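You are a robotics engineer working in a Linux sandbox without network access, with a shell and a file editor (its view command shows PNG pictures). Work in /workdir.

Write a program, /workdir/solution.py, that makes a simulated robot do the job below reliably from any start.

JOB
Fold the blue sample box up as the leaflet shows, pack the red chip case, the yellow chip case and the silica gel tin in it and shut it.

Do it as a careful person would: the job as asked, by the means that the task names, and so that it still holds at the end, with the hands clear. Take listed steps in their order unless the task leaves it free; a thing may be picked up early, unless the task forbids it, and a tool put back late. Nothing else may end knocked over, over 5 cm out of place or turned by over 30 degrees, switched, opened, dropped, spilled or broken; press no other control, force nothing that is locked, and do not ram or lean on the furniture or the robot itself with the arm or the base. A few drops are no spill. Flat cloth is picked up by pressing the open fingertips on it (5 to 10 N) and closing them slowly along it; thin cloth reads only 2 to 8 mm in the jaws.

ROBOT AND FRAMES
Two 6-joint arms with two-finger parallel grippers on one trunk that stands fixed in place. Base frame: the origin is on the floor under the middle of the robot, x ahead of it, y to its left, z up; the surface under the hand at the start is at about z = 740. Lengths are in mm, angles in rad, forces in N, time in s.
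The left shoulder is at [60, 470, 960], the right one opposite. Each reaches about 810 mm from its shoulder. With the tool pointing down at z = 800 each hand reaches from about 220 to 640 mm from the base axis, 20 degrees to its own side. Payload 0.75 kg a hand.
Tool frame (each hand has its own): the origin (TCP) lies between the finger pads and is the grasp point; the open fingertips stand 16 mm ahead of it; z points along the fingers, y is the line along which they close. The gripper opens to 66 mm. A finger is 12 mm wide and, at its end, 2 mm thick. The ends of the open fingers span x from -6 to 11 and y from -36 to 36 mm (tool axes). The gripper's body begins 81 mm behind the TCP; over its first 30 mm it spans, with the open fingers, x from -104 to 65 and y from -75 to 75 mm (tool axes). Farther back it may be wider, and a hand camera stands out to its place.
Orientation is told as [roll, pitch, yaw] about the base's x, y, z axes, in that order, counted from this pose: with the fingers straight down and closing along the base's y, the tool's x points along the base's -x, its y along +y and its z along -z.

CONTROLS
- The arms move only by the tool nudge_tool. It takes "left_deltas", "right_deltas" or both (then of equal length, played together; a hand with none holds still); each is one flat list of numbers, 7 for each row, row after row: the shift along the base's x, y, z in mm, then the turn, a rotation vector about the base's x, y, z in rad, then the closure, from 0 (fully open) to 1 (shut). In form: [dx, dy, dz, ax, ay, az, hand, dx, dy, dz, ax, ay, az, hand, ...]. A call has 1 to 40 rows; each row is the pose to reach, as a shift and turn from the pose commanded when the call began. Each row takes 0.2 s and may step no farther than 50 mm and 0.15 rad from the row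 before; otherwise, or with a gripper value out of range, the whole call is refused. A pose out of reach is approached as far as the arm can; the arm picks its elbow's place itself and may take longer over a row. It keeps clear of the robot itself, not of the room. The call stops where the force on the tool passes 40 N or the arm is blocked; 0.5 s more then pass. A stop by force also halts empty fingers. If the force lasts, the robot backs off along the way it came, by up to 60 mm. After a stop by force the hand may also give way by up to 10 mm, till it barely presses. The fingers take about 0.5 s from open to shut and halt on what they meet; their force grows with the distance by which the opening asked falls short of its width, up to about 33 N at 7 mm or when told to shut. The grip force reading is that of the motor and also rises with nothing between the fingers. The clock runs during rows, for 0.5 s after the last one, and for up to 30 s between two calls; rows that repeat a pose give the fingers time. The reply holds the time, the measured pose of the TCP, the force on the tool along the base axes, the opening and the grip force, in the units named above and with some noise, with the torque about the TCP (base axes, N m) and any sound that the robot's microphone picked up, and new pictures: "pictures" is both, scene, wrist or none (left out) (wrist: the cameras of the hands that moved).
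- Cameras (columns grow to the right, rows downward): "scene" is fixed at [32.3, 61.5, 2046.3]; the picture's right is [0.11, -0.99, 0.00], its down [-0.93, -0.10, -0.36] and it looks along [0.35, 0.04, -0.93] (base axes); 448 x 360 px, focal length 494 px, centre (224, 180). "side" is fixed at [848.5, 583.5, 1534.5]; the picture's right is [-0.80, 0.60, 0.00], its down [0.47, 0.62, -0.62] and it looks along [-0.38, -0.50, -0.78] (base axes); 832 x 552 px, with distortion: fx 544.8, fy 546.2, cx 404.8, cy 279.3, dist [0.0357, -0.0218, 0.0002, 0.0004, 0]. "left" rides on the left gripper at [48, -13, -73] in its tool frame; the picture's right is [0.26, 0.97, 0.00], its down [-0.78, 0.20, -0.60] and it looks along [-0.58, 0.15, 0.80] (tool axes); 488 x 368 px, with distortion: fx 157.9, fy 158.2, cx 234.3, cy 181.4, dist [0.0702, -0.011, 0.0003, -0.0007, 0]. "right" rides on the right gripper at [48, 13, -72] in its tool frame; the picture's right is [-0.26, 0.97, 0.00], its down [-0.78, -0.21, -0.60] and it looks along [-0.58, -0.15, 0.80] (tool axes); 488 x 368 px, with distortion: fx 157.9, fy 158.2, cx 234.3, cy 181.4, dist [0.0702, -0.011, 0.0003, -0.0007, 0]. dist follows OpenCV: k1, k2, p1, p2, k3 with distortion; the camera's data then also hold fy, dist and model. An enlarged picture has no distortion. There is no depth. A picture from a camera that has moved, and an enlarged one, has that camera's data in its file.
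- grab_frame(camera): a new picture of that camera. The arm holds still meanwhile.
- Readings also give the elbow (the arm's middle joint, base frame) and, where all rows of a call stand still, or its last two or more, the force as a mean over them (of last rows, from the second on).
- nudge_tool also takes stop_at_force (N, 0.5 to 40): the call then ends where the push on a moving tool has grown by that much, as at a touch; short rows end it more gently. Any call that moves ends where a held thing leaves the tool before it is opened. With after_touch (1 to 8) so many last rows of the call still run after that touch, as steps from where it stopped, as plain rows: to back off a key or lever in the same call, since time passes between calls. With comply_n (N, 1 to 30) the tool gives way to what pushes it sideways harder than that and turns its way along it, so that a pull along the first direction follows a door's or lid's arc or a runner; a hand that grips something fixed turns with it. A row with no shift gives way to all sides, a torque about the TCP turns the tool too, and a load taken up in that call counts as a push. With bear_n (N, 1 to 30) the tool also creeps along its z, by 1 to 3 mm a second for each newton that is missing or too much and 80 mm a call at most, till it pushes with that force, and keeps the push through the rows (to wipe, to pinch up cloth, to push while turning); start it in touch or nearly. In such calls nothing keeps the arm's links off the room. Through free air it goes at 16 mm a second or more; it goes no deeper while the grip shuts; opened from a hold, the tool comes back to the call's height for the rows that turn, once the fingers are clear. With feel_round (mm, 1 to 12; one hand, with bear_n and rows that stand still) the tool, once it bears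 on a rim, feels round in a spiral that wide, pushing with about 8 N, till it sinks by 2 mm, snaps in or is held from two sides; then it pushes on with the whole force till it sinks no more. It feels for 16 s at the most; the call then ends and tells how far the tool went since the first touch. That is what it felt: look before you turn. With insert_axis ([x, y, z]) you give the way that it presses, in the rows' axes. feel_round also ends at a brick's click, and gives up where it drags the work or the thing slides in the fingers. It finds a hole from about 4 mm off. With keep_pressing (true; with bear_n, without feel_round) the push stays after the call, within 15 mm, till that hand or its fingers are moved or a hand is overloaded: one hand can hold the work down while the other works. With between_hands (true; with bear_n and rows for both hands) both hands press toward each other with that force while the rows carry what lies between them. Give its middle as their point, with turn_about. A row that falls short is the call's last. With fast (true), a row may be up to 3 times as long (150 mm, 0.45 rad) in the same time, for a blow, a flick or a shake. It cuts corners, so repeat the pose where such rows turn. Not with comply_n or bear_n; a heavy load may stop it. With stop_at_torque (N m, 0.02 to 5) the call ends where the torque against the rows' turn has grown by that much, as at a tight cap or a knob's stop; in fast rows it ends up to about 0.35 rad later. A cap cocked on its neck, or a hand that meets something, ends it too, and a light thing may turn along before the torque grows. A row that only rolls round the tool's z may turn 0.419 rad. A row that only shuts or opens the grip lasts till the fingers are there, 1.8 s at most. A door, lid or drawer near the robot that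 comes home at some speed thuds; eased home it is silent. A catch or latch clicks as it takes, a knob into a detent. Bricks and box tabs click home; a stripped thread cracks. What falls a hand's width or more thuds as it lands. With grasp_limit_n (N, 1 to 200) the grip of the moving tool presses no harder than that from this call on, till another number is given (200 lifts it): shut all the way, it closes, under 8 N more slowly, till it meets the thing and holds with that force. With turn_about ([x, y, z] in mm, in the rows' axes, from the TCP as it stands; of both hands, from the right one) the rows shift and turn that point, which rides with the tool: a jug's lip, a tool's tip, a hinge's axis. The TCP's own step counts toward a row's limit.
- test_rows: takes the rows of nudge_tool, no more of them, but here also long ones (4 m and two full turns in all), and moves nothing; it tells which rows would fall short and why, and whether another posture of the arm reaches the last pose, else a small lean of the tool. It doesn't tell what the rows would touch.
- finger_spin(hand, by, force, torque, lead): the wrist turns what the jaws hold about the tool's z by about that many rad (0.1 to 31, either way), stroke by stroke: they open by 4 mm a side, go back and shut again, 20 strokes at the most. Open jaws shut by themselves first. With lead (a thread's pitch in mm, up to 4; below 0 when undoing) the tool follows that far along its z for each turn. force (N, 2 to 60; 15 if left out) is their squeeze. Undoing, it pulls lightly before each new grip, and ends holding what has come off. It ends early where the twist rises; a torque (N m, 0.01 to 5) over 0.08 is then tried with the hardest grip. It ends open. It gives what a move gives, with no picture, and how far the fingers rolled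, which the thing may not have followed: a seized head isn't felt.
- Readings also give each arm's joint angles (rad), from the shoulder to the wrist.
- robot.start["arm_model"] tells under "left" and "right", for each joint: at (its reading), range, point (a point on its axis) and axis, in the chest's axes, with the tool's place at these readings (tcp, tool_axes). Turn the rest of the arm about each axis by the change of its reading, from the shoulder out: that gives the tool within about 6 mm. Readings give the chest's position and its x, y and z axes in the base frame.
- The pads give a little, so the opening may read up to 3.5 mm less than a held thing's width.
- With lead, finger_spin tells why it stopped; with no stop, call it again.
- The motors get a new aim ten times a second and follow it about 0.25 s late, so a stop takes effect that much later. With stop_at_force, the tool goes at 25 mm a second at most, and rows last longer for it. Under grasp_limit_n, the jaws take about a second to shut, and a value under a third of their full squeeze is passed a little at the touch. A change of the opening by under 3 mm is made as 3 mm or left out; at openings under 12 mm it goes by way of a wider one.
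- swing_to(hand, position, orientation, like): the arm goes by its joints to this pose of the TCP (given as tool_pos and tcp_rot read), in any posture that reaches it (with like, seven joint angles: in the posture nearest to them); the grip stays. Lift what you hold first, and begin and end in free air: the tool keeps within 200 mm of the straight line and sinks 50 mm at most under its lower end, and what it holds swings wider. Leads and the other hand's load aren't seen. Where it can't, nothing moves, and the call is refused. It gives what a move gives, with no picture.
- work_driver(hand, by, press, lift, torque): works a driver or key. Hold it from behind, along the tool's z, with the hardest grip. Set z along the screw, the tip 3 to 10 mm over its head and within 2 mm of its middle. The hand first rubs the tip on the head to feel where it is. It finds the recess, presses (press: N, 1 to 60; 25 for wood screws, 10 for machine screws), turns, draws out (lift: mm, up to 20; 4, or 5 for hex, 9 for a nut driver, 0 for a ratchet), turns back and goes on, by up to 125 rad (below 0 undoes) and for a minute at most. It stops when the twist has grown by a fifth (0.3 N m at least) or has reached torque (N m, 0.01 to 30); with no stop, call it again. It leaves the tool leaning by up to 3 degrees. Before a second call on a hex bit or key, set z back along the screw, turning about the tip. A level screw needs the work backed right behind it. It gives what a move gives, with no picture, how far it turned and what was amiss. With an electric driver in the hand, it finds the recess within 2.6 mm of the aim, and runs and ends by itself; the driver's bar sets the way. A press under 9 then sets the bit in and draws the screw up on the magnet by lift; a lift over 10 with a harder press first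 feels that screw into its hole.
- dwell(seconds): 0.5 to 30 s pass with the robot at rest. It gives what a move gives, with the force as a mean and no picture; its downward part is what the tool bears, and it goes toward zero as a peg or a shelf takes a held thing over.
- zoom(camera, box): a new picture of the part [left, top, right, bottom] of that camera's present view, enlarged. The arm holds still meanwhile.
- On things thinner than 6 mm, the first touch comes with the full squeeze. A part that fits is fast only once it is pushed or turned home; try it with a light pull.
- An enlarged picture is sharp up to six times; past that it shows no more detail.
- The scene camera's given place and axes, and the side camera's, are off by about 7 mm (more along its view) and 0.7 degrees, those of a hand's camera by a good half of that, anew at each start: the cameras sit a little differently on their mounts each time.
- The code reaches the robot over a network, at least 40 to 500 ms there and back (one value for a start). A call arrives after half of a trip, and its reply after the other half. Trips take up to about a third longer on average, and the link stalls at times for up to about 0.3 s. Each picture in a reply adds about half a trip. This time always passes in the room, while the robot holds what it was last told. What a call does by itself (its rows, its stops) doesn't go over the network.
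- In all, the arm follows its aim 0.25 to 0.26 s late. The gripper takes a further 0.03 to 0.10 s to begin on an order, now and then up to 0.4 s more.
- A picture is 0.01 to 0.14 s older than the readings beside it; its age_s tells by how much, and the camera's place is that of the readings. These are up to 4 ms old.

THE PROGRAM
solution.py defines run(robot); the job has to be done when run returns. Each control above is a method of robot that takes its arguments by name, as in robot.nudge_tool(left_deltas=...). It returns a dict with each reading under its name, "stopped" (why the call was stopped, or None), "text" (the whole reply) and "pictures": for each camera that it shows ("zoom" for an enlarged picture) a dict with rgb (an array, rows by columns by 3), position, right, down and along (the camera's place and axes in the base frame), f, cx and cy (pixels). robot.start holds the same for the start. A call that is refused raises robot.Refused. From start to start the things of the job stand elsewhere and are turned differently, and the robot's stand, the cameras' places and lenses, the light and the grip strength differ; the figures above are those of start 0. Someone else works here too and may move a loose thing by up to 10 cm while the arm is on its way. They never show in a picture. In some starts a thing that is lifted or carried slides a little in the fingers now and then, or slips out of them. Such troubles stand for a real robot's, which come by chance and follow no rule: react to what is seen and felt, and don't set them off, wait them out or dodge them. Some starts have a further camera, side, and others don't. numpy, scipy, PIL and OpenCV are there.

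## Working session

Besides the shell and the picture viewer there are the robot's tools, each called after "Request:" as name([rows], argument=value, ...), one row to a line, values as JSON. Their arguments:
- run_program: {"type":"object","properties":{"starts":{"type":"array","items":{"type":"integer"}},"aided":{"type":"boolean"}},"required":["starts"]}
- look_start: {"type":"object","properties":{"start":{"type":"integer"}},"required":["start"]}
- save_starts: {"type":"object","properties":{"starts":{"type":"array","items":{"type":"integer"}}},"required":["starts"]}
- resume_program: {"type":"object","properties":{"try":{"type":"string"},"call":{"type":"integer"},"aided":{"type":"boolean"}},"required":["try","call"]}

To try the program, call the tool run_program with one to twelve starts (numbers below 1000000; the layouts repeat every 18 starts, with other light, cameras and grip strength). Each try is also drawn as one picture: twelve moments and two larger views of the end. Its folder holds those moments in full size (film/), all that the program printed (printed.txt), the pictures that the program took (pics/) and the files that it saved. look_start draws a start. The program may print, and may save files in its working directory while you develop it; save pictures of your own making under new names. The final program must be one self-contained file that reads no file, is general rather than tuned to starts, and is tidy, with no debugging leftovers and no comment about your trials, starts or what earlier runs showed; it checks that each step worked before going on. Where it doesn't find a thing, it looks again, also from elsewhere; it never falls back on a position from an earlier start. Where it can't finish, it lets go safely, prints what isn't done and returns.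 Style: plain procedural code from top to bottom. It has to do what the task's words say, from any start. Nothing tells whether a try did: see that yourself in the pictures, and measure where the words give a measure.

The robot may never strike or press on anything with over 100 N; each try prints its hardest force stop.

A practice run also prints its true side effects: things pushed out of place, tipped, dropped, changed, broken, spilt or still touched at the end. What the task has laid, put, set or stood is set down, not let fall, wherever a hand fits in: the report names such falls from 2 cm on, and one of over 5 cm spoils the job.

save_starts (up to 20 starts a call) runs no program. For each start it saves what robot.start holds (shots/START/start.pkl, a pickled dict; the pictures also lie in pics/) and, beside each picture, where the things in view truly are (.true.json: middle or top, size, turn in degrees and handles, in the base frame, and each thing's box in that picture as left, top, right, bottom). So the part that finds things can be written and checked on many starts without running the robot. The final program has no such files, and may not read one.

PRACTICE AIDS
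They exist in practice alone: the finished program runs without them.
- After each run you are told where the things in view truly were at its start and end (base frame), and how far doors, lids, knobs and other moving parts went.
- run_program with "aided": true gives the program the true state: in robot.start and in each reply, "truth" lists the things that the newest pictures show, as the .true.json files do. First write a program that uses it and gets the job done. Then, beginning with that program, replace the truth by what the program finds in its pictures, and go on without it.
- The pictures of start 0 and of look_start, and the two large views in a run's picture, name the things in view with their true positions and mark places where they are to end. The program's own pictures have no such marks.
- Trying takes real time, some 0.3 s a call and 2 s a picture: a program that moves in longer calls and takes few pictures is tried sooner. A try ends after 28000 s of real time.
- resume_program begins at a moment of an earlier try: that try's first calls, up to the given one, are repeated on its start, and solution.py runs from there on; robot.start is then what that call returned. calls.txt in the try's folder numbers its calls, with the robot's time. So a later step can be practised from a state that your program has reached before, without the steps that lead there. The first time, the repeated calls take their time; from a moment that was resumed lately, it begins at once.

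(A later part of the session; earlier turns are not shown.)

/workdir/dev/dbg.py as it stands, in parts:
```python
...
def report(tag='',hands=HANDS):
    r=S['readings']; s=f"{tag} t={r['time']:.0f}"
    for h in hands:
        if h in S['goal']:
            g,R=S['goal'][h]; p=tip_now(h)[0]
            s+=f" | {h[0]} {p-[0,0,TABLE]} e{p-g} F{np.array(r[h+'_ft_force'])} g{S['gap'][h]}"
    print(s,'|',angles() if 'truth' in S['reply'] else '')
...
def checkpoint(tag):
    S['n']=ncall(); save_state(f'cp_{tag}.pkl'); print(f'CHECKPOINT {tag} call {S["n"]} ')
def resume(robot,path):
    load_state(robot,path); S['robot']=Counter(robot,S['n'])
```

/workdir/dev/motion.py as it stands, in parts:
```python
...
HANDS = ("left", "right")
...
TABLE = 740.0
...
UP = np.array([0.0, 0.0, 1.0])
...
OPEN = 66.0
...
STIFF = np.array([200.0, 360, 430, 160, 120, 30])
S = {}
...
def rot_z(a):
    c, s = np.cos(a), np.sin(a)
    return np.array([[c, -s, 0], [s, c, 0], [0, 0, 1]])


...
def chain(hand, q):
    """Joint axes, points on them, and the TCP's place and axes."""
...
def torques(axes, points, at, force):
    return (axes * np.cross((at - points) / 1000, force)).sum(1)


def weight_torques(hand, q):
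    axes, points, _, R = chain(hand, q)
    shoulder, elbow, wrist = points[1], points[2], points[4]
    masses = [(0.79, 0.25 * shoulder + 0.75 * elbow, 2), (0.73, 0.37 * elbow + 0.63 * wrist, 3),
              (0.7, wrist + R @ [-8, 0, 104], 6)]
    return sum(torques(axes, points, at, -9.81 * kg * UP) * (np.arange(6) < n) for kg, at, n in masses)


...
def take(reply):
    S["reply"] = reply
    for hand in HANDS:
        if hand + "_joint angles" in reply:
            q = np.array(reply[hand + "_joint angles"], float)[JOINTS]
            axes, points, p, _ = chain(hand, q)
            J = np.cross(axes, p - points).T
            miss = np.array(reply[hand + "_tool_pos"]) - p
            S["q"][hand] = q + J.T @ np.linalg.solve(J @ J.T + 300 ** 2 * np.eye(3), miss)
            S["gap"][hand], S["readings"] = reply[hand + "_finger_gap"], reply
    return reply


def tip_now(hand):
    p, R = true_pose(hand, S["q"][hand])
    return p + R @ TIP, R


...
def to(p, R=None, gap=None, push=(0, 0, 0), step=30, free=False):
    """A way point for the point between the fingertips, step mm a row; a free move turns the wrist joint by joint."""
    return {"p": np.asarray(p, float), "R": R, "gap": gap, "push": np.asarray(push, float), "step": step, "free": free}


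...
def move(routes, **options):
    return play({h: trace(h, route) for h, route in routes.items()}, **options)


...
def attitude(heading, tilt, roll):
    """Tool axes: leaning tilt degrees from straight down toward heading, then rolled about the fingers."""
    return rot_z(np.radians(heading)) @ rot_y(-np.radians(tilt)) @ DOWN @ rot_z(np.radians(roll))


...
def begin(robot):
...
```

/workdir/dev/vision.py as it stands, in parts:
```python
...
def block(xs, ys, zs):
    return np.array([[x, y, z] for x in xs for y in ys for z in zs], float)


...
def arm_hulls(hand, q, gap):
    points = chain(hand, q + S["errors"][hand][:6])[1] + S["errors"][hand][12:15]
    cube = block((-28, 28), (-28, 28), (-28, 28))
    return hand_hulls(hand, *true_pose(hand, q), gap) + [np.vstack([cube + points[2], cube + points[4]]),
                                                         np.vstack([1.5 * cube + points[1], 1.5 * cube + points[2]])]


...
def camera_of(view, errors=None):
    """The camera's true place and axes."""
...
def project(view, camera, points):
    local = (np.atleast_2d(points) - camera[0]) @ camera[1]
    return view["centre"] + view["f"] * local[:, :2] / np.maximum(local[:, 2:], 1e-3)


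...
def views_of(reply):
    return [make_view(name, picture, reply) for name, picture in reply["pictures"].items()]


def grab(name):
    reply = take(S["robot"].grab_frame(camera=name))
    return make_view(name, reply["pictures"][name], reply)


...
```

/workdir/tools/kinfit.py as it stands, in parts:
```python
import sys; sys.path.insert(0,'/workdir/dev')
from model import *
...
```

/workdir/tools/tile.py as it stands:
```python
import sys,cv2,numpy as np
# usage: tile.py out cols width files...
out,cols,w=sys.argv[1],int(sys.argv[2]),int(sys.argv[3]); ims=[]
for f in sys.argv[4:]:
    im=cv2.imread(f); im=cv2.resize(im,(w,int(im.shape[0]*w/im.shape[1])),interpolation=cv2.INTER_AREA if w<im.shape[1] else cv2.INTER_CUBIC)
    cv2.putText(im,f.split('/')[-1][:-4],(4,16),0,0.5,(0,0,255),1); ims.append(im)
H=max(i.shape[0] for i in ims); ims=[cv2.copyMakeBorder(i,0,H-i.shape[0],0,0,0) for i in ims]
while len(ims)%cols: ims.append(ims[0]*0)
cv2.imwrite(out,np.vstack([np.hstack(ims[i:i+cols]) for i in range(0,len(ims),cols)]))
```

```bash
cd /workdir; cat > solution.py <<'EOF'
import sys,pickle,time; sys.path.insert(0,'/workdir/dev')
from dbg import *
from setup_ import *
def B(u,v,z): return rot_z(S['box'][2])@[u,v,z]+[S['box'][0],S['box'][1],TABLE]
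def A(h,t,r): return rot_z(S['box'][2])@attitude(h,t,r)
def run(robot):
    resume(robot,'/workdir/runs/008_start0/cp_cal.pkl')
    R=A(0,12,90); fy=R[:,1]*np.sign(R[2,1]); U=rot_z(S['box'][2])[:,0]
    F=lambda u,z: B(u,35,z)+33*fy
    def where():
        p=tip_now('left')[0]-33*fy; return rot_z(-S['box'][2])@(p-B(0,0,0))
    move({'right':[to(B(0,-30,80),A(70,40,0),0,free=True),to(B(0,-30,12),step=15),to(B(0,-30,5),push=(0,0,-22),step=4)],
          'left':[to(F(-142,120),R,66,free=True),to(F(-142,10),step=15)]}); report()
    move({'left':[to(F(-140,-1),push=(0,0,-6),step=3)]}); report('down'); print(where())
    z0=where()[2]
    move({'left':[to(F(-130,z0),push=18*U-5*UP,step=2)],'right':[to(B(0,-30,5),push=-12*U-22*UP,step=2)]}); report('press'); print(where())
    S['robot'].zoom(camera='left',box=[130,90,340,230]); grab('scene')
    u0=where()[0]
    for a in (0,3,6,9,12,20,30,45):
        t=np.radians(a); r=-81.5-u0
        move({'left':[to(F(-81.5-r*np.cos(t),z0+r*np.sin(t)),push=16*(U*np.cos(t)-UP*np.sin(t)),step=2)]}); report(f'arc {a}'); print(where())
        if a==6: S['robot'].zoom(camera='left',box=[130,90,340,230]); grab('scene')
    move({'left':[to(F(-145,40),step=4)]}); report('release',['left'])
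    take(S['robot'].dwell(seconds=3)); report('3s',[])
    take(S['robot'].dwell(seconds=20)); report('23s',[])
    checkpoint('lifted')
EOF
```

```text
(no output)
```

Request:
resume_program(try="008_start0", call=15, aided=true)

```text
start 0: the program ran to its end; ended at 109 s after 18 calls; force stops 0; side effects: flat box is still touched; picture: runs/012_start0/film.png
truly, at the start (base frame, mm): blue sample box middle [434.0, 20.0, 741.0], turned -3.0 degrees; red chip case middle [616.0, -199.0, 749.0], turned -67.0 degrees; blue sample box inside top [434.0, 22.0, 743.0], turned -3.0 degrees; yellow chip case middle [430.0, -234.0, 749.0], turned 151.0 degrees; silica gel tin middle [633.0, 447.0, 748.0], turned -105.0 degrees; blue sample box left front ear middle [322.0, -87.0, 741.0], turned to -0.0 degrees (shut 90.0, open 0.0); blue sample box left lid wing middle [347.0, 247.0, 741.0], turned to 0.0 degrees (shut 90.0, open 0.0); blue sample box wall top middle [428.0, -121.0, 741.0], turned to -0.0 degrees (shut 90.0, open 0.0); blue sample box inner wall middle [426.0, -149.0, 741.0], turned to -0.0 degrees (shut 90.0, open 0.0); blue sample box front wall middle [429.0, -92.0, 741.0], turned to -0.0 degrees (shut 90.0, open 0.0); blue sample box left back ear middle [332.0, 137.0, 741.0], turned to 0.0 degrees (shut 90.0, open 0.0); blue sample box lid middle [443.0, 239.0, 741.0], turned to 0.0 degrees (shut 90.0, open 0.0); blue sample box back wall middle [439.0, 132.0, 741.0], turned to -0.0 degrees (shut 90.0, open 0.0); blue sample box left side middle [327.0, 25.0, 741.0], turned to -0.0 degrees (shut 90.0, open 0.0); blue sample box lid flap middle [448.0, 342.0, 741.0], turned to 0.0 degrees (shut 90.0, open 0.0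); blue sample box right lid wing middle [540.0, 238.0, 741.0], turned to 0.0 degrees (shut 90.0, open 0.0)
truly, at the end (base frame, mm): blue sample box middle [435.0, 22.0, 741.0], turned -3.0 degrees; red chip case middle [616.0, -199.0, 749.0], turned -67.0 degrees; blue sample box inside top [435.0, 23.0, 743.0], turned -3.0 degrees; yellow chip case middle [430.0, -234.0, 749.0], turned 151.0 degrees; silica gel tin middle [633.0, 447.0, 748.0], turned -105.0 degrees; blue sample box left side middle [328.0, 27.0, 741.0], turned to 0.0 degrees (shut 90.0, open 0.0); blue sample box front wall middle [430.0, -90.0, 742.0], turned to 0.0 degrees (shut 90.0, open 0.0); blue sample box wall top middle [428.0, -119.0, 742.0], turned to -0.0 degrees (shut 90.0, open 0.0); blue sample box left back ear middle [333.0, 138.0, 742.0], turned to 0.0 degrees (shut 90.0, open 0.0); blue sample box right side middle [542.0, 17.0, 742.0], turned to 0.0 degrees (shut 90.0, open 0.0); blue sample box left front ear middle [323.0, -86.0, 742.0], turned to 0.0 degrees (shut 90.0, open 0.0); blue sample box inner wall middle [427.0, -148.0, 742.0], turned to -0.0 degrees (shut 90.0, open 0.0); blue sample box right front ear middle [536.0, -95.0, 742.0], turned to 0.0 degrees (shut 90.0, open 0.0); blue sample box back wall middle [440.0, 134.0, 741.0], turned to 0.0 degrees (shut 90.0, open 0.0); blue sample box right back ear middle [547.0, 129.0, 742.0], turned to 0.0 degrees (shut 90.0, open 0.0); blue sample box left lid wing middle [348.0, 249.0, 742.0], turned to 0.0 degrees (shut 90.0, open 0.0)
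truly, parts that move: blue sample box left front ear turns from 90 (shut) to 0 (open) degrees: -0 at the start, -0 to -0 on the way, 0 at the end; blue sample box left lid wing turns from 90 (shut) to 0 (open) degrees: 0 at the start, 0 to 0 on the way, 0 at the end; blue sample box wall top turns from 90 (shut) to 0 (open) degrees: -0 at the start, -0 to -0 on the way, -0 at the end; blue sample box inner wall turns from 90 (shut) to 0 (open) degrees: -0 at the start, -0 to -0 on the way, -0 at the end; blue sample box front wall turns from 90 (shut) to 0 (open) degrees: -0 at the start, -0 to -0 on the way, 0 at the end; blue sample box left back ear turns from 90 (shut) to 0 (open) degrees: 0 at the start, 0 to 0 on the way, 0 at the end; blue sample box lid turns from 90 (shut) to 0 (open) degrees: 0 at the start, 0 to 0 on the way, 0 at the end; blue sample box back wall turns from 90 (shut) to 0 (open) degrees: -0 at the start, -0 to -0 on the way, 0 at the end
 t=57 | l [324.6  62.5  17.2] e[-0.3  0.7  0.3] F[ 0.3 -1.   0. ] g65.9 | r [431.6  -8.2   6. ] e[-0.4 -0.7  1. ] F[-4.2 -5.3 17.3] g0.0 | [435.0, 22.0, 741.0]-2.0 t0 
down t=59 | l [325.2  63.    6.7] e[-1.7  1.3  0.9] F[-2.7  6.3  5.1] g65.9 | r [431.6  -8.1   6. ] e[-0.4 -0.6  1. ] F[-2.5 -3.1 16.3] g0.0 | [435.0, 22.0, 741.0]-2.0 t0 
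[-141.7   36.2   -0.1]
press t=62 | l [338.4  62.3   6.8] e[1.5 1.  0. ] F[-7.3  2.1  2.6] g65.9 | r [431.8  -7.9   5.9] e[-0.2 -0.4  0.9] F[ 4.1 -1.2 17.2] g0.0 | [435.0, 22.0, 741.0]-2.0 t0 
[-128.5   36.1   -0.1]
arc 0 t=65 | l [338.5  61.9   7. ] e[0.1 0.6 0.3] F[-6.5  1.8 -0.5] g65.9 | r [431.7  -8.    5.9] e[-0.2 -0.4  0.9] F[ 6.5  0.6 15.3] g0.0 | [435.0, 22.0, 741.0]-2.0 t0 
[-128.4   35.6    0.2]
arc 3 t=66 | l [338.4  61.6   7.4] e[-0.   0.3 -1.8] F[-7.   2.5 -1.7] g65.9 | r [431.7  -8.    5.9] e[-0.2 -0.5  0.9] F[ 6.9  0.8 14.1] g0.0 | [435.0, 22.0, 741.0]-3.0 t0 
[-128.5   35.3    0.6]
arc 6 t=68 | l [338.4  61.    8.6] e[-0.3 -0.3 -3.1] F[-6.1  1.2 -2.4] g65.9 | r [431.7  -8.    5.9] e[-0.2 -0.5  0.9] F[ 5.9  1.1 15.6] g0.0 | [435.0, 22.0, 741.0]-3.0 t0 lside=2
[-128.5   34.7    1.7]
arc 9 t=71 | l [338.6  61.3  10.9] e[-0.4  0.1 -3.2] F[-6.3  0.4 -2.9] g65.9 | r [431.7  -8.    5.9] e[-0.2 -0.5  0.9] F[ 6.2  1.4 14.9] g0.0 | [435.0, 22.0, 741.0]-3.0 t0 lside=5
[-128.3   35.1    4. ]
arc 12 t=72 | l [338.6  61.3  11.9] e[-0.9  0.1 -4.6] F[-6.1  1.1 -3.1] g65.9 | r [431.7  -8.    5.9] e[-0.2 -0.5  0.9] F[ 6.8  1.5 15.4] g0.0 | [435.0, 22.0, 741.0]-3.0 t0 lside=6
[-128.3   35.1    5.1]
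arc 20 t=75 | l [356.1  69.5  21.3] e[14.9  8.4 -1.5] F[-0.7  2.5 -1. ] g65.9 | r [431.7  -8.1   5.9] e[-0.3 -0.6  0.9] F[ 4.8 -0.7 16.4] g0.0 | [435.0, 22.0, 741.0]-3.0 t0 
[-111.1   44.    14.4]
arc 30 t=78 | l [357.7  68.3  28.4] e[13.   7.3 -1.8] F[ 0.5 -0.3 -0.5] g65.9 | r [431.5  -8.2   6.1] e[-0.4 -0.6  1.1] F[ 6.1  0.8 14.9] g0.0 | [435.0, 22.0, 741.0]-3.0 t0 
[-109.5   42.8   21.5]
arc 45 t=81 | l [360.7  69.6  33.2] e[ 8.6  8.9 -6.8] F[ 1.2 -0.9 -1.5] g65.9 | r [431.4  -8.1   6.1] e[-0.6 -0.5  1.1] F[ 5.5  0.8 15.5] g0.0 | [435.0, 22.0, 741.0]-3.0 t0 
[-106.5   44.2   26.3]
release t=84 | l [323.1  61.7  45.2] e[ 1.2 -0.3 -1.6] F[ 1.3 -2.8 -0.9] g65.9 | [435.0, 22.0, 741.0]-3.0 t0 
3s t=88 | [435.0, 22.0, 741.0]-3.0 t0 
23s t=109 | [435.0, 22.0, 741.0]-3.0 t0 
CHECKPOINT lifted call 33
```

```bash
cd /workdir; ls runs/012_start0/pics; python3 tools/tile.py view/a.png 2 600 runs/012_start0/pics/*zoom.png
```

```text
022_scene.json
022_scene.png
028_zoom.json
028_zoom.png
029_scene.json
029_scene.png
034_zoom.json
034_zoom.png
035_scene.json
035_scene.png
```

View /workdir/view/a.png

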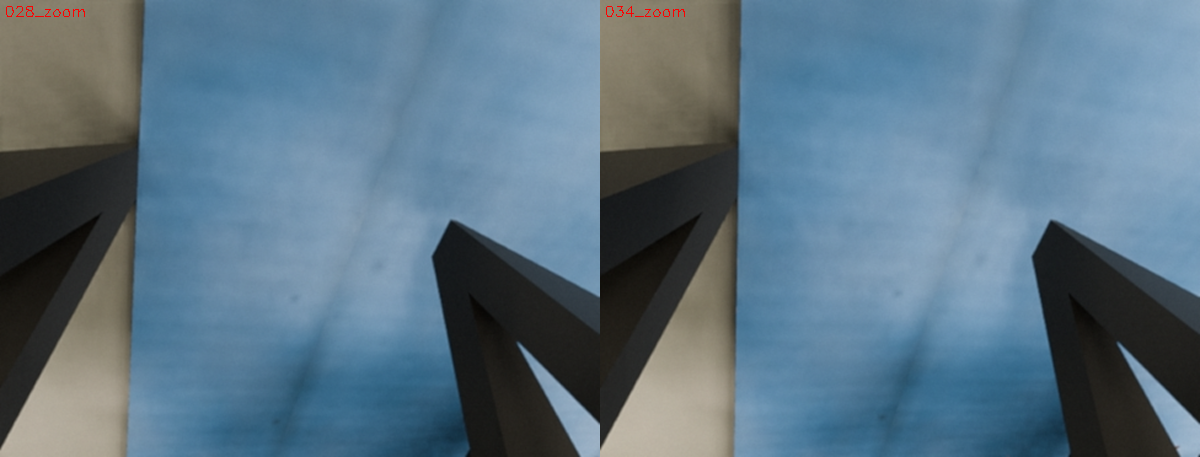

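```bash
cd /workdir; python3 - <<'EOF'
import re
s=open('dev/motion.py').read()
s=s.replace('''            break
    return reply


def play(''','''            break
    S.setdefault("log", []).append({h: (aims[h][-1], S["q"][h], reply[h + "_ft_force"], reply[h + "_ft_torque"]) for h in hands})
    return reply


def play(''')
open('dev/motion.py','w').write(s)
EOF
cat > solution.py <<'EOF'
import sys,pickle,time; sys.path.insert(0,'/workdir/dev')
from dbg import *
from setup_ import *
def B(u,v,z): return rot_z(S['box'][2])@[u,v,z]+[S['box'][0],S['box'][1],TABLE]
def A(h,t,r): return rot_z(S['box'][2])@attitude(h,t,r)
def run(robot):
    resume(robot,'/workdir/runs/008_start0/cp_cal.pkl')
    STIFF[0]=70
    R=A(0,12,90); fy=R[:,1]*np.sign(R[2,1]); U=rot_z(S['box'][2])[:,0]
    F=lambda u,z: B(u,35,z)+33*fy
    def where():
        p=tip_now('left')[0]-33*fy; return rot_z(-S['box'][2])@(p-B(0,0,0))
    move({'right':[to(B(0,-30,80),A(70,40,0),0,free=True),to(B(0,-30,12),step=15),to(B(0,-30,5),push=(0,0,-25),step=4)],
          'left':[to(F(-142,120),R,66,free=True),to(F(-142,10),step=15)]}); report()
    move({'left':[to(F(-140,-1),push=(0,0,-6),step=3)]}); report('down'); print(where())
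    z0=where()[2]
    move({'left':[to(F(-128,z0),push=16*U-5*UP,step=2)],'right':[to(B(0,-30,5),push=-13*U-25*UP,step=2)]}); report('press'); print(where())
    u0=where()[0]
    for a in (5,10,15,20,30,45):
        t=np.radians(a); r=-81.5-u0
        move({'left':[to(F(-81.5-r*np.cos(t),z0+r*np.sin(t)),push=16*(U*np.cos(t)-UP*np.sin(t))+3*(U*np.sin(t)+UP*np.cos(t)),step=2)]}); report(f'arc {a}'); print(where())
    move({'left':[to(F(-145,40),step=4)]}); report('release',['left'])
    take(S['robot'].dwell(seconds=3)); report('3s',[])
    take(S['robot'].dwell(seconds=20)); report('23s',[])
    checkpoint('lifted')
EOF
```

```text
(no output)
```

Request:
resume_program(try="008_start0", call=15, aided=true)

```text
start 0: the program ran to its end; ended at 118 s after 12 calls; force stops 0; side effects: flat box is still touched; picture: runs/013_start0/film.png
truly, at the start (base frame, mm): blue sample box middle [434.0, 20.0, 741.0], turned -3.0 degrees; red chip case middle [616.0, -199.0, 749.0], turned -67.0 degrees; blue sample box inside top [434.0, 22.0, 743.0], turned -3.0 degrees; yellow chip case middle [430.0, -234.0, 749.0], turned 151.0 degrees; silica gel tin middle [633.0, 447.0, 748.0], turned -105.0 degrees; blue sample box left front ear middle [322.0, -87.0, 741.0], turned to -0.0 degrees (shut 90.0, open 0.0); blue sample box left lid wing middle [347.0, 247.0, 741.0], turned to 0.0 degrees (shut 90.0, open 0.0); blue sample box wall top middle [428.0, -121.0, 741.0], turned to -0.0 degrees (shut 90.0, open 0.0); blue sample box inner wall middle [426.0, -149.0, 741.0], turned to -0.0 degrees (shut 90.0, open 0.0); blue sample box front wall middle [429.0, -92.0, 741.0], turned to -0.0 degrees (shut 90.0, open 0.0); blue sample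 box left back ear middle [332.0, 137.0, 741.0], turned to 0.0 degrees (shut 90.0, open 0.0); blue sample box lid middle [443.0, 239.0, 741.0], turned to 0.0 degrees (shut 90.0, open 0.0); blue sample box back wall middle [439.0, 132.0, 741.0], turned to -0.0 degrees (shut 90.0, open 0.0); blue sample box left side middle [327.0, 25.0, 741.0], turned to -0.0 degrees (shut 90.0, open 0.0); blue sample box lid flap middle [448.0, 342.0, 741.0], turned to 0.0 degrees (shut 90.0, open 0.0); blue sample box right lid wing middle [540.0, 238.0, 741.0], turned to 0.0 degrees (shut 90.0, open 0.0)
truly, at the end (base frame, mm): blue sample box middle [454.0, 18.0, 741.0], turned -21.0 degrees; red chip case middle [616.0, -199.0, 749.0], turned -67.0 degrees; blue sample box inside top [455.0, 20.0, 743.0], turned -21.0 degrees; yellow chip case middle [430.0, -234.0, 749.0], turned 151.0 degrees; silica gel tin middle [633.0, 447.0, 748.0], turned -105.0 degrees; blue sample box left side middle [354.0, 56.0, 742.0], turned to 0.6 degrees (shut 90.0, open 0.0); blue sample box front wall middle [414.0, -87.0, 742.0], turned to 0.0 degrees (shut 90.0, open 0.0); blue sample box wall top middle [404.0, -114.0, 742.0], turned to -0.0 degrees (shut 90.0, open 0.0); blue sample box left front ear middle [314.0, -49.0, 742.0], turned to 0.0 degrees (shut 90.0, open 0.0); blue sample box inner wall middle [393.0, -140.0, 742.0], turned to -0.0 degrees (shut 90.0, open 0.0); blue sample box right side middle [554.0, -20.0, 742.0], turned to 0.0 degrees (shut 90.0, open 0.0); blue sample box left back ear middle [394.0, 161.0, 742.0], turned to 0.0 degrees (shut 90.0, open 0.0); blue sample box right front ear middle [514.0, -125.0, 742.0], turned to 0.0 degrees (shut 90.0, open 0.0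); blue sample box back wall middle [494.0, 123.0, 741.0], turned to 0.0 degrees (shut 90.0, open 0.0); blue sample box right back ear middle [594.0, 84.0, 742.0], turned to 0.1 degrees (shut 90.0, open 0.0); blue sample box left lid wing middle [443.0, 261.0, 742.0], turned to 0.0 degrees (shut 90.0, open 0.0)
truly, parts that move: blue sample box left front ear turns from 90 (shut) to 0 (open) degrees: -0 at the start, -0 to -0 on the way, 0 at the end; blue sample box left lid wing turns from 90 (shut) to 0 (open) degrees: 0 at the start, 0 to 0 on the way, 0 at the end; blue sample box wall top turns from 90 (shut) to 0 (open) degrees: -0 at the start, -0 to -0 on the way, -0 at the end; blue sample box inner wall turns from 90 (shut) to 0 (open) degrees: -0 at the start, -0 to -0 on the way, -0 at the end; blue sample box front wall turns from 90 (shut) to 0 (open) degrees: -0 at the start, -0 to 0.1 on the way, 0 at the end; blue sample box left back ear turns from 90 (shut) to 0 (open) degrees: 0 at the start, 0 to 0 on the way, 0 at the end; blue sample box lid turns from 90 (shut) to 0 (open) degrees: 0 at the start, 0 to 0 on the way, 0 at the end; blue sample box back wall turns from 90 (shut) to 0 (open) degrees: -0 at the start, -0 to -0 on the way, 0 at the end
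 t=58 | l [324.1  63.   17.2] e[-0.8  1.2  0.4] F[-0.5  0.7  0. ] g65.9 | r [431.4  -8.2   5.8] e[-0.6 -0.7  0.8] F[-4.  -4.7 20.3] g0.0 | [435.0, 22.0, 741.0]-2.0 t0 
down t=60 | l [325.5  63.    6.6] e[-1.4  1.3  0.7] F[-1.   3.5  7. ] g65.9 | r [431.2  -8.2   5.8] e[-0.7 -0.7  0.8] F[-2.9 -2.3 18.4] g0.0 | [435.0, 22.0, 741.0]-2.0 t0 
[-141.5   36.2   -0.3]
press t=62 | l [339.  66.   6.] e[ 0.1  4.7 -0.5] F[-16.1   5.4   4.6] g66.2 | r [431.1  -7.    5.7] e[-0.8  0.6  0.7] F[ 8.7 -8.5 17.5] g0.0 | [435.0, 22.0, 741.0]-2.0 t0 
[-128.1   39.7   -0.8]
arc 5 t=64 | l [350.9  75.2   8.8] e[11.9 14.  -1.8] F[-11.6   3.9   0. ] g66.2 | r [429.7  -5.9   6. ] e[-2.2  1.6  1. ] F[10.2 -3.6 16.2] g0.0 | [444.0, 21.0, 741.0]-7.0 t0 lside=3
[-116.6   49.5    2. ]
arc 10 t=68 | l [364.6  86.1   9.7] e[25.1 24.9 -4.9] F[-8.1  5.1 -0.8] g65.9 | r [429.1  -5.5   5.9] e[-2.8  2.   0.9] F[ 9.5 -4.9 18.2] g0.0 | [452.0, 18.0, 741.0]-13.0 t0 lside=4
[-103.3   60.9    2.9]
arc 15 t=72 | l [380.7  85.5  20.1] e[40.3 24.3  1.4] F[ 0.1 -2.2 -1.8] g65.9 | r [426.4  -3.9   6. ] e[-5.5  3.6  1. ] F[ 5.3 -6.9 22.6] g0.0 | [458.0, 15.0, 741.0]-21.0 t0 lside=1
[-87.2  60.9  13.2]
arc 20 t=79 | l [382.   84.9  23.1] e[40.4 23.8  0.6] F[ 1.9 -4.  -1.5] g65.9 | r [425.5  -3.2   6. ] e[-6.5  4.3  1. ] F[ 6.8 -5.5 19.2] g0.0 | [457.0, 16.0, 741.0]-21.0 t0 lside=1
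[-85.9  60.4  16.3]
arc 30 t=84 | l [378.8  82.8  27.4] e[33.7 21.8 -2.5] F[ 1.3 -3.4 -1.8] g65.9 | r [424.9  -2.8   6. ] e[-7.1  4.7  1. ] F[ 7.7 -6.2 17.7] g0.0 | [457.0, 16.0, 741.0]-21.0 t0 lside=1
[-89.   58.1  20.5]
arc 45 t=90 | l [376.   80.9  34. ] e[23.6 20.2 -5.5] F[-2.9  0.4 -2.6] g65.9 | r [424.7  -2.6   6. ] e[-7.3  4.9  1. ] F[ 8.2 -2.9 18.7] g0.0 | [457.0, 16.0, 741.0]-21.0 t0 lside=1
[-91.7  56.1  27.1]
release t=94 | l [321.1  61.   46.7] e[-0.8 -1.  -0.1] F[ 1.9 -5.  -1.2] g65.9 | [456.0, 16.0, 741.0]-21.0 t0 lside=1
3s t=98 | [456.0, 17.0, 741.0]-21.0 t0 lside=1
23s t=118 | [454.0, 18.0, 741.0]-21.0 t0 lside=1
CHECKPOINT lifted call 27
```

```bash
cd /workdir; cat > tools/stiff.py <<'EOF'
import sys,pickle; sys.path.insert(0,'/workdir/dev')
from dbg import *
np.set_printoptions(precision=3)
rows=[]
for f in sys.argv[1:]:
    st=pickle.load(open(f,'rb'))
    for e in st['log']:
        for h,(aim,q,F,T) in e.items():
            axes,points,p,R=chain(h,q)
            tau=torques(axes,points,p,np.array(F))+axes@np.array(T)
            load=weight_torques(h,q)
            rows.append((q-aim,tau,load))
d,t,l=(np.array([r[i] for r in rows]) for i in range(3))
for j in range(6):
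    Am=np.column_stack([t[:,j],l[:,j]]) if j else t[:,:1]
    c=np.linalg.lstsq(Am,d[:,j],rcond=None)[0]
    print(j,'kp',1/c[0],'sag',c[1:]*1000,'rms',np.std(d[:,j]-Am@c),'range',t[:,j].min(),t[:,j].max())
EOF
python3 tools/stiff.py runs/013_start0/cp_lifted.pkl
```

```text
0 kp 73.41953448582939 sag [] rms 0.005426645159043263 range -7.184037572777518 5.279935356002701
1 kp 239.60082033229648 sag [2.541] rms 0.0036024562038348947 range -10.621524660669145 2.4572669144732817
2 kp 236.00730162055976 sag [3.058] rms 0.004074115698334163 range -5.764258161487026 4.077564536141893
3 kp 83.54954276419502 sag [72.36] rms 0.0026062233989560903 range -0.13061926756345277 1.8956656348471768
4 kp 150.9285032706737 sag [19.227] rms 0.0024383409612705477 range -2.680684311798329 2.230561645971292
5 kp 12.108138737249824 sag [307.974] rms 0.0048186057329325325 range -0.31618625599003275 0.07371384985138446
```

```bash
cd /workdir; sed -i 's/^STIFF = .*/STIFF = np.array([73.0, 280, 300, 90, 140, 15])/' dev/motion.py
cat > solution.py <<'EOF'
import sys,pickle,time; sys.path.insert(0,'/workdir/dev')
from dbg import *
from setup_ import *
def B(u,v,z): return rot_z(S['box'][2])@[u,v,z]+[S['box'][0],S['box'][1],TABLE]
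def A(h,t,r): return rot_z(S['box'][2])@attitude(h,t,r)
def run(robot):
    resume(robot,'/workdir/runs/008_start0/cp_cal.pkl')
    R=A(0,12,90); fy=R[:,1]*np.sign(R[2,1]); U=rot_z(S['box'][2])[:,0]
    F=lambda u,z: B(u,-20,z)+33*fy
    def where():
        p=tip_now('left')[0]-33*fy; return rot_z(-S['box'][2])@(p-B(0,0,0))
    move({'right':[to(B(112,-20,80),A(90,42,90),0,free=True),to(B(112,-20,12),step=15),to(B(112,-20,3),push=(0,0,-18),step=4)],
          'left':[to(F(-142,120),R,66,free=True),to(F(-142,10),step=15)]}); report()
    move({'left':[to(F(-140,-1),push=(0,0,-5),step=3)]}); report('down'); print(where())
    z0=where()[2]
    move({'left':[to(F(-130,z0),push=6*U-3*UP,step=2)],'right':[to(B(112,-20,3),push=-4*U-18*UP,step=2)]}); report('press'); print(where())
    u0=where()[0]
    for a in (2,5,10,15,20,30):
        t=np.radians(a); r=81.5-u0
        move({'left':[to(F(81.5-r*np.cos(t),z0+r*np.sin(t)),push=5*(U*np.cos(t)-UP*np.sin(t))+1*(U*np.sin(t)+UP*np.cos(t)),step=4)]}); report(f'arc {a}'); print(where())
    grab('scene')
    move({'left':[to(F(-125,110),step=4)]}); report('release',['left'])
    take(S['robot'].dwell(seconds=3)); report('3s',[])
    take(S['robot'].dwell(seconds=20)); report('23s',[])
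    checkpoint('lifted')
EOF
```

```text
(no output)
```

Request:
resume_program(try="008_start0", call=15, aided=true)

```text
start 0: the program ran to its end; ended at 105 s after 13 calls; force stops 0; side effects: flat box right side is still touched; picture: runs/014_start0/film.png
truly, at the start (base frame, mm): blue sample box middle [434.0, 20.0, 741.0], turned -3.0 degrees; red chip case middle [616.0, -199.0, 749.0], turned -67.0 degrees; blue sample box inside top [434.0, 22.0, 743.0], turned -3.0 degrees; yellow chip case middle [430.0, -234.0, 749.0], turned 151.0 degrees; silica gel tin middle [633.0, 447.0, 748.0], turned -105.0 degrees; blue sample box left front ear middle [322.0, -87.0, 741.0], turned to -0.0 degrees (shut 90.0, open 0.0); blue sample box left lid wing middle [347.0, 247.0, 741.0], turned to 0.0 degrees (shut 90.0, open 0.0); blue sample box wall top middle [428.0, -121.0, 741.0], turned to -0.0 degrees (shut 90.0, open 0.0); blue sample box inner wall middle [426.0, -149.0, 741.0], turned to -0.0 degrees (shut 90.0, open 0.0); blue sample box front wall middle [429.0, -92.0, 741.0], turned to -0.0 degrees (shut 90.0, open 0.0); blue sample box left back ear middle [332.0, 137.0, 741.0], turned to 0.0 degrees (shut 90.0, open 0.0); blue sample box lid middle [443.0, 239.0, 741.0], turned to 0.0 degrees (shut 90.0, open 0.0); blue sample box back wall middle [439.0, 132.0, 741.0], turned to -0.0 degrees (shut 90.0, open 0.0); blue sample box left side middle [327.0, 25.0, 741.0], turned to -0.0 degrees (shut 90.0, open 0.0); blue sample box lid flap middle [448.0, 342.0, 741.0], turned to 0.0 degrees (shut 90.0, open 0.0); blue sample box right lid wing middle [540.0, 238.0, 741.0], turned to 0.0 degrees (shut 90.0, open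 0.0)
truly, at the end (base frame, mm): blue sample box middle [435.0, 22.0, 744.0], turned -2.0 degrees; red chip case middle [616.0, -199.0, 749.0], turned -67.0 degrees; blue sample box inside top [435.0, 23.0, 746.0], turned -2.0 degrees; yellow chip case middle [430.0, -234.0, 749.0], turned 151.0 degrees; silica gel tin middle [633.0, 447.0, 748.0], turned -105.0 degrees; blue sample box right side middle [542.0, 18.0, 741.0], turned to 2.1 degrees (shut 90.0, open 0.0); blue sample box right front ear middle [538.0, -95.0, 742.0], turned to 0.1 degrees (shut 90.0, open 0.0); blue sample box left side middle [328.0, 26.0, 749.0], turned to 0.6 degrees (shut 90.0, open 0.0); blue sample box front wall middle [431.0, -91.0, 745.0], turned to 0.3 degrees (shut 90.0, open 0.0); blue sample box right back ear middle [546.0, 129.0, 742.0], turned to 0.0 degrees (shut 90.0, open 0.0); blue sample box left front ear middle [324.0, -87.0, 749.0], turned to -0.1 degrees (shut 90.0, open 0.0); blue sample box wall top middle [430.0, -119.0, 745.0], turned to -0.1 degrees (shut 90.0, open 0.0); blue sample box inner wall middle [429.0, -148.0, 745.0], turned to -0.0 degrees (shut 90.0, open 0.0); blue sample box back wall middle [439.0, 134.0, 744.0], turned to 0.0 degrees (shut 90.0, open 0.0); blue sample box left back ear middle [332.0, 137.0, 749.0], turned to -0.1 degrees (shut 90.0, open 0.0); blue sample box right lid wing middle [540.0, 241.0, 742.0], turned to 1.5 degrees (shut 90.0, open 0.0)
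truly, parts that move: blue sample box left front ear turns from 90 (shut) to 0 (open) degrees: -0 at the start, -0.1 to -0 on the way, -0.1 at the end; blue sample box left lid wing turns from 90 (shut) to 0 (open) degrees: 0 at the start, 0 to 0 on the way, -0 at the end; blue sample box wall top turns from 90 (shut) to 0 (open) degrees: -0 at the start, -0.1 to -0 on the way, -0.1 at the end; blue sample box inner wall turns from 90 (shut) to 0 (open) degrees: -0 at the start, -0 to -0 on the way, -0 at the end; blue sample box front wall turns from 90 (shut) to 0 (open) degrees: -0 at the start, -0 to 0.6 on the way, 0.3 at the end; blue sample box left back ear turns from 90 (shut) to 0 (open) degrees: 0 at the start, -0.1 to 0 on the way, -0.1 at the end; blue sample box lid turns from 90 (shut) to 0 (open) degrees: 0 at the start, 0 to 0 on the way, 0 at the end; blue sample box back wall turns from 90 (shut) to 0 (open) degrees: -0 at the start, -0 to 5.1 on the way, 0 at the end
 t=58 | l [322.3   6.5  17. ] e[-0.4 -0.3  0.1] F[ 0.3 -0.9 -0.4] g65.9 | r [544.1  -2.3   2.4] e[-0.2 -0.3 -0.6] F[ 1.9  0.8 15.2] g0.0 | [436.0, 22.0, 742.0]-2.0 t0 
down t=60 | l [323.3   6.6   6.9] e[-1.4 -0.2  1. ] F[ 1.  -1.1  6.2] g65.9 | r [543.9  -2.6   2.6] e[-0.3 -0.6 -0.4] F[ 3.   2.1 13.8] g0.0 | [436.0, 22.0, 742.0]-2.0 t0 
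[-141.4  -20.2    0. ]
press t=62 | l [337.6   9.8   6.7] e[ 2.9  3.4 -0.1] F[-4.4  1.5 -0.9] g65.9 | r [543.9  -2.3   2.5] e[-0.4 -0.2 -0.5] F[ 1.1 -1.2 16.8] g0.0 | [436.0, 22.0, 742.0]-2.0 t0 
[-127.3  -16.5   -0.1]
arc 2 t=64 | l [337.7   9.6  12.1] e[ 0.1  3.3 -2.1] F[-6.   3.4 -1.4] g65.9 | r [543.9  -2.4   2.5] e[-0.3 -0.4 -0.5] F[ 1.9 -2.5 15.4] g0.0 | [436.0, 22.0, 743.0]-2.0 t1 rside=1
[-127.2  -16.7    5.2]
arc 5 t=66 | l [338.2   9.4  22.2] e[-0.1  3.2 -2.9] F[-5.9  3.9 -0.8] g65.9 | r [544.1  -2.3   2.5] e[-0.2 -0.3 -0.5] F[ 2.6 -1.3 15.6] g0.0 | [436.0, 22.0, 747.0]-2.0 t4 bwall=1 lside=1 rside=4
[-126.7  -16.8   15.3]
arc 10 t=69 | l [340.3   8.8  39.7] e[-0.3  2.6 -3.4] F[-5.1 -0.9 -0.4] g65.9 | r [544.1  -2.3   2.5] e[-0.2 -0.3 -0.5] F[ 1.5 -2.  16.2] g0.0 | [437.0, 22.0, 753.0]-2.0 t8 bwall=3 fwall=1 lside=2 rside=8
[-124.5  -17.4   32.9]
arc 15 t=71 | l [344.1   8.9  58.7] e[-0.4  2.9 -2.2] F[-6.3  4.6 -2. ] g65.9 | r [544.1  -2.2   2.6] e[-0.2 -0.2 -0.4] F[ 1.5 -0.9 15.8] g0.0 | [438.0, 22.0, 760.0]-2.0 t13 bwall=4 fwall=1 lside=4 rside=13
[-120.7  -17.1   51.9]
arc 20 t=74 | l [349.5   8.5  76.3] e[-0.5  2.8 -2. ] F[-5.9  3.4 -1. ] g65.9 | r [544.1  -2.2   2.6] e[-0.2 -0.2 -0.4] F[ 2.4 -1.8 16. ] g0.0 | [440.0, 22.0, 767.0]-2.0 t18 bwall=5 fwall=1 lside=5 rside=18
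[-115.3  -17.3   69.4]
arc 30 t=77 | l [382.2  15.7 113.3] e[16.9 10.5  2. ] F[-3.7  5.7 -1.2] g65.9 | r [543.8  -2.3   2.5] e[-0.5 -0.3 -0.5] F[ 1.1 -1.6 15.5] g0.0 | [435.0, 22.0, 744.0]-2.0 t2 lside=1 rlwing=2 rside=2
[-82.9  -8.8 106.4]
release t=81 | l [339.6   5.4 115.5] e[-0.1 -0.8 -1.4] F[-1.1 -0.5  0.7] g65.9 | [435.0, 22.0, 744.0]-2.0 t2 lside=1 rlwing=2 rside=2
3s t=84 | [435.0, 22.0, 744.0]-2.0 t2 lside=1 rlwing=2 rside=2
23s t=105 | [435.0, 22.0, 744.0]-2.0 t2 lside=1 rlwing=2 rside=2
CHECKPOINT lifted call 28
```

```bash
cd /workdir; cat > tools/stand.py <<'EOF'
import sys,pickle; sys.path.insert(0,'/workdir/dev')
from dbg import *
class R: pass
ims=[]
for st in (0,3,7):
    r=R(); r.start=pickle.load(open(f'shots/{st}/start.pkl','rb')); begin(r)
    for v in views_of(r.start):
        if v['name'] in HANDS: continue
        S['errors'][v['name']]=np.zeros(6); cam=camera_of(v)
        im=cv2.resize(v['rgb'],None,fx=2 if v['name']=='scene' else 1.1,fy=2 if v['name']=='scene' else 1.1,interpolation=cv2.INTER_CUBIC); k=im.shape[1]/v['rgb'].shape[1]
        im=(255*(im/255.)**0.6).astype(np.uint8)
        for (x,z,c) in ((170,833,(255,0,0)),(170,740,(0,255,0)),(200,740,(255,255,0))):
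            for u,w in project(v,cam,np.array([[x,y,z] for y in range(-600,601,40)],float))*k: cv2.circle(im,(int(u),int(w)),2,c,-1)
        cv2.imwrite(f'view/s{st}{v["name"]}.png',im[...,::-1])
EOF
python3 tools/stand.py; python3 tools/tile.py view/a.png 2 800 view/s0scene.png view/s0side.png view/s3scene.png view/s3side.png view/s7scene.png view/s7side.png
```

```text
(no output)
```

View /workdir/view/a.png

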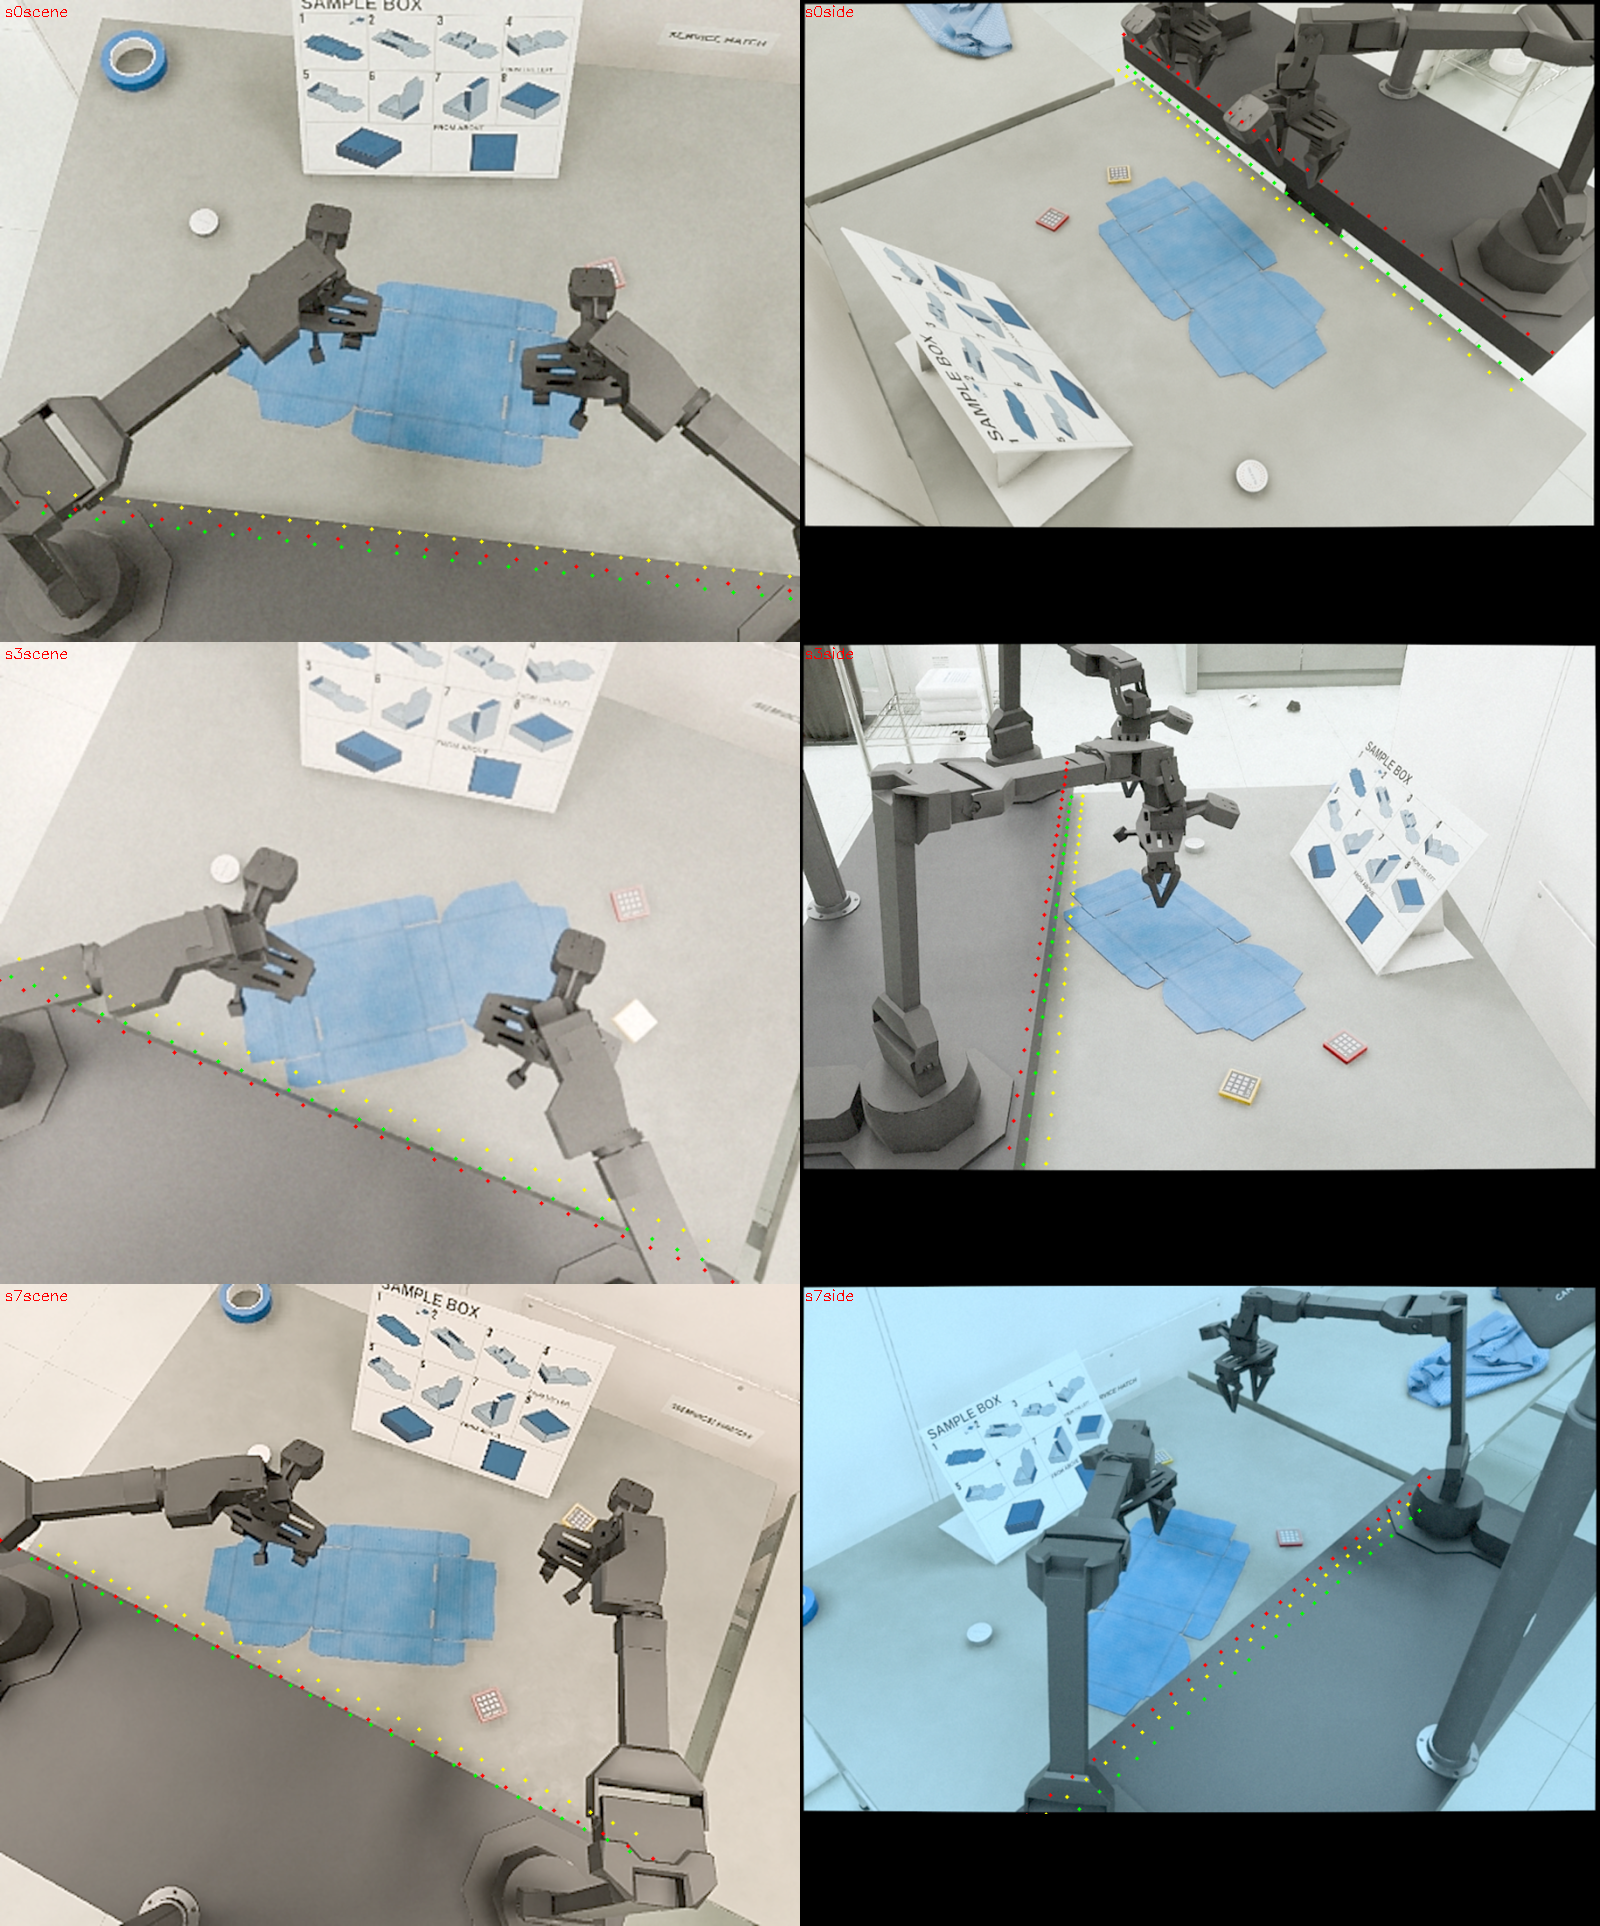

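```bash
cd /workdir; cat > dev/check.py <<'EOF'
from dbg import *
import motion
from scipy.optimize import nnls
STAND=block((-300,180),(-650,650),(760,835))
def dist(P,Q):
    lo=np.maximum(P.min(0)-Q.max(0),Q.min(0)-P.max(0)).max()
    if lo>60: return lo
    D=(P[:,None]-Q[None]).reshape(-1,3)
    w=nnls(np.vstack([D.T,1e4*np.ones(len(D))]),np.r_[0,0,0,1e4],maxiter=1000)[0]
    return np.linalg.norm(w@D)
NAMES=['f1','f2','rail','cam','d405','wrist','fore','upper']
def clearances(qs,gaps):
    H={h:arm_hulls(h,qs[h],gaps[h]) for h in HANDS}; out={}
    for h in HANDS:
        out[h[0]+'-table']=min((k[:,2].min()-TABLE,n) for k,n in zip(H[h][2:],NAMES[2:]))
        out[h[0]+'-stand']=min((dist(k,STAND),n) for k,n in zip(H[h][:7],NAMES))
    out['hands']=min((dist(a,b),n+'/'+m) for a,n in zip(H['left'],NAMES) for b,m in zip(H['right'],NAMES))
    return out
def check_paths(paths,limit=12):
    worst={}
    for k in range(max(len(p) for p in paths.values())):
        qs=dict(S['q']); gaps=dict(S['gap'])
        for h,p in paths.items():
            q,g,_=p[min(k,len(p)-1)]; qs[h]=q; gaps[h]=OPEN*(1-g)
        for n,v in clearances(qs,gaps).items():
            if n not in worst or v[0]<worst[n][0]: worst[n]=(*v,k)
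    bad={n:(round(v[0]),*v[1:]) for n,v in worst.items() if v[0]<(limit if 'table' not in n else 5)}
    if bad: print('   CLOSE',bad)
_play=motion.play
def play(paths,*a,**k):
    check_paths(paths); return _play(paths,*a,**k)
motion.play=play
class Fake:
    """dry run: the arm goes exactly where it is told"""
    n=0
def dry():
    def fplay(paths,*a,**k):
        check_paths(paths)
        for h,p in paths.items():
            S['q'][h],S['grip'][h],S['push'][h]=p[-1]; S['gap'][h]=OPEN*(1-p[-1][1]); S['goal'][h]=tip_now(h)
            S['rows']=S.get('rows',0)
        S['rows']+=max(len(p) for p in paths.values())+5
        return {'pictures':{}}
    motion.play=fplay
EOF
cat > solution.py <<'EOF'
import sys,pickle,time; sys.path.insert(0,'/workdir/dev')
from check import *
from setup_ import *
def B(u,v,z): return rot_z(S['box'][2])@[u,v,z]+[S['box'][0],S['box'][1],TABLE]
def A(h,t,r): return rot_z(S['box'][2])@attitude(h,t,r)
def run(robot):
    resume(robot,'/workdir/runs/014_start0/cp_lifted.pkl')
    R=A(-35,50,90); fy=R[:,1]*np.sign(R[2,1]); U=rot_z(S['box'][2])[:,0]
    F=lambda u,z: B(u,10,z)+33*fy
    move({'left':[to(F(-145,80),R,66,free=True),to(F(-142,10),step=15),to(F(-138,1.5),step=4),to(F(-122,1.5),step=4)]}); report('under')
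    move({'right':[to(B(112,-20,30),step=10),to(B(10,-20,30),A(80,42,90)),to(B(10,-20,12),step=6),to(B(10,-20,3),push=(0,0,-18),step=4)]}); report('held')
    grab('scene')
    def at(a,r=40):
        t=np.radians(a); return F(-81.5-r*np.cos(t)-1.5*np.sin(t),1.35+r*np.sin(t)-1.5*np.cos(t)*0)
    for a in (15,30,45,60,90,120,140):
        move({'left':[to(at(b),step=8) for b in np.arange(max(a-60,5),a+1,5)]},rest=2); report(f'to {a}',['left'])
        move({'left':[to(at(b),step=8) for b in np.arange(a,max(a-60,5)-1,-5)]}); report('   back',['left'])
    take(S['robot'].dwell(seconds=20)); report('20s',[])
    checkpoint('lifted')
EOF
```

```text
(no output)
```

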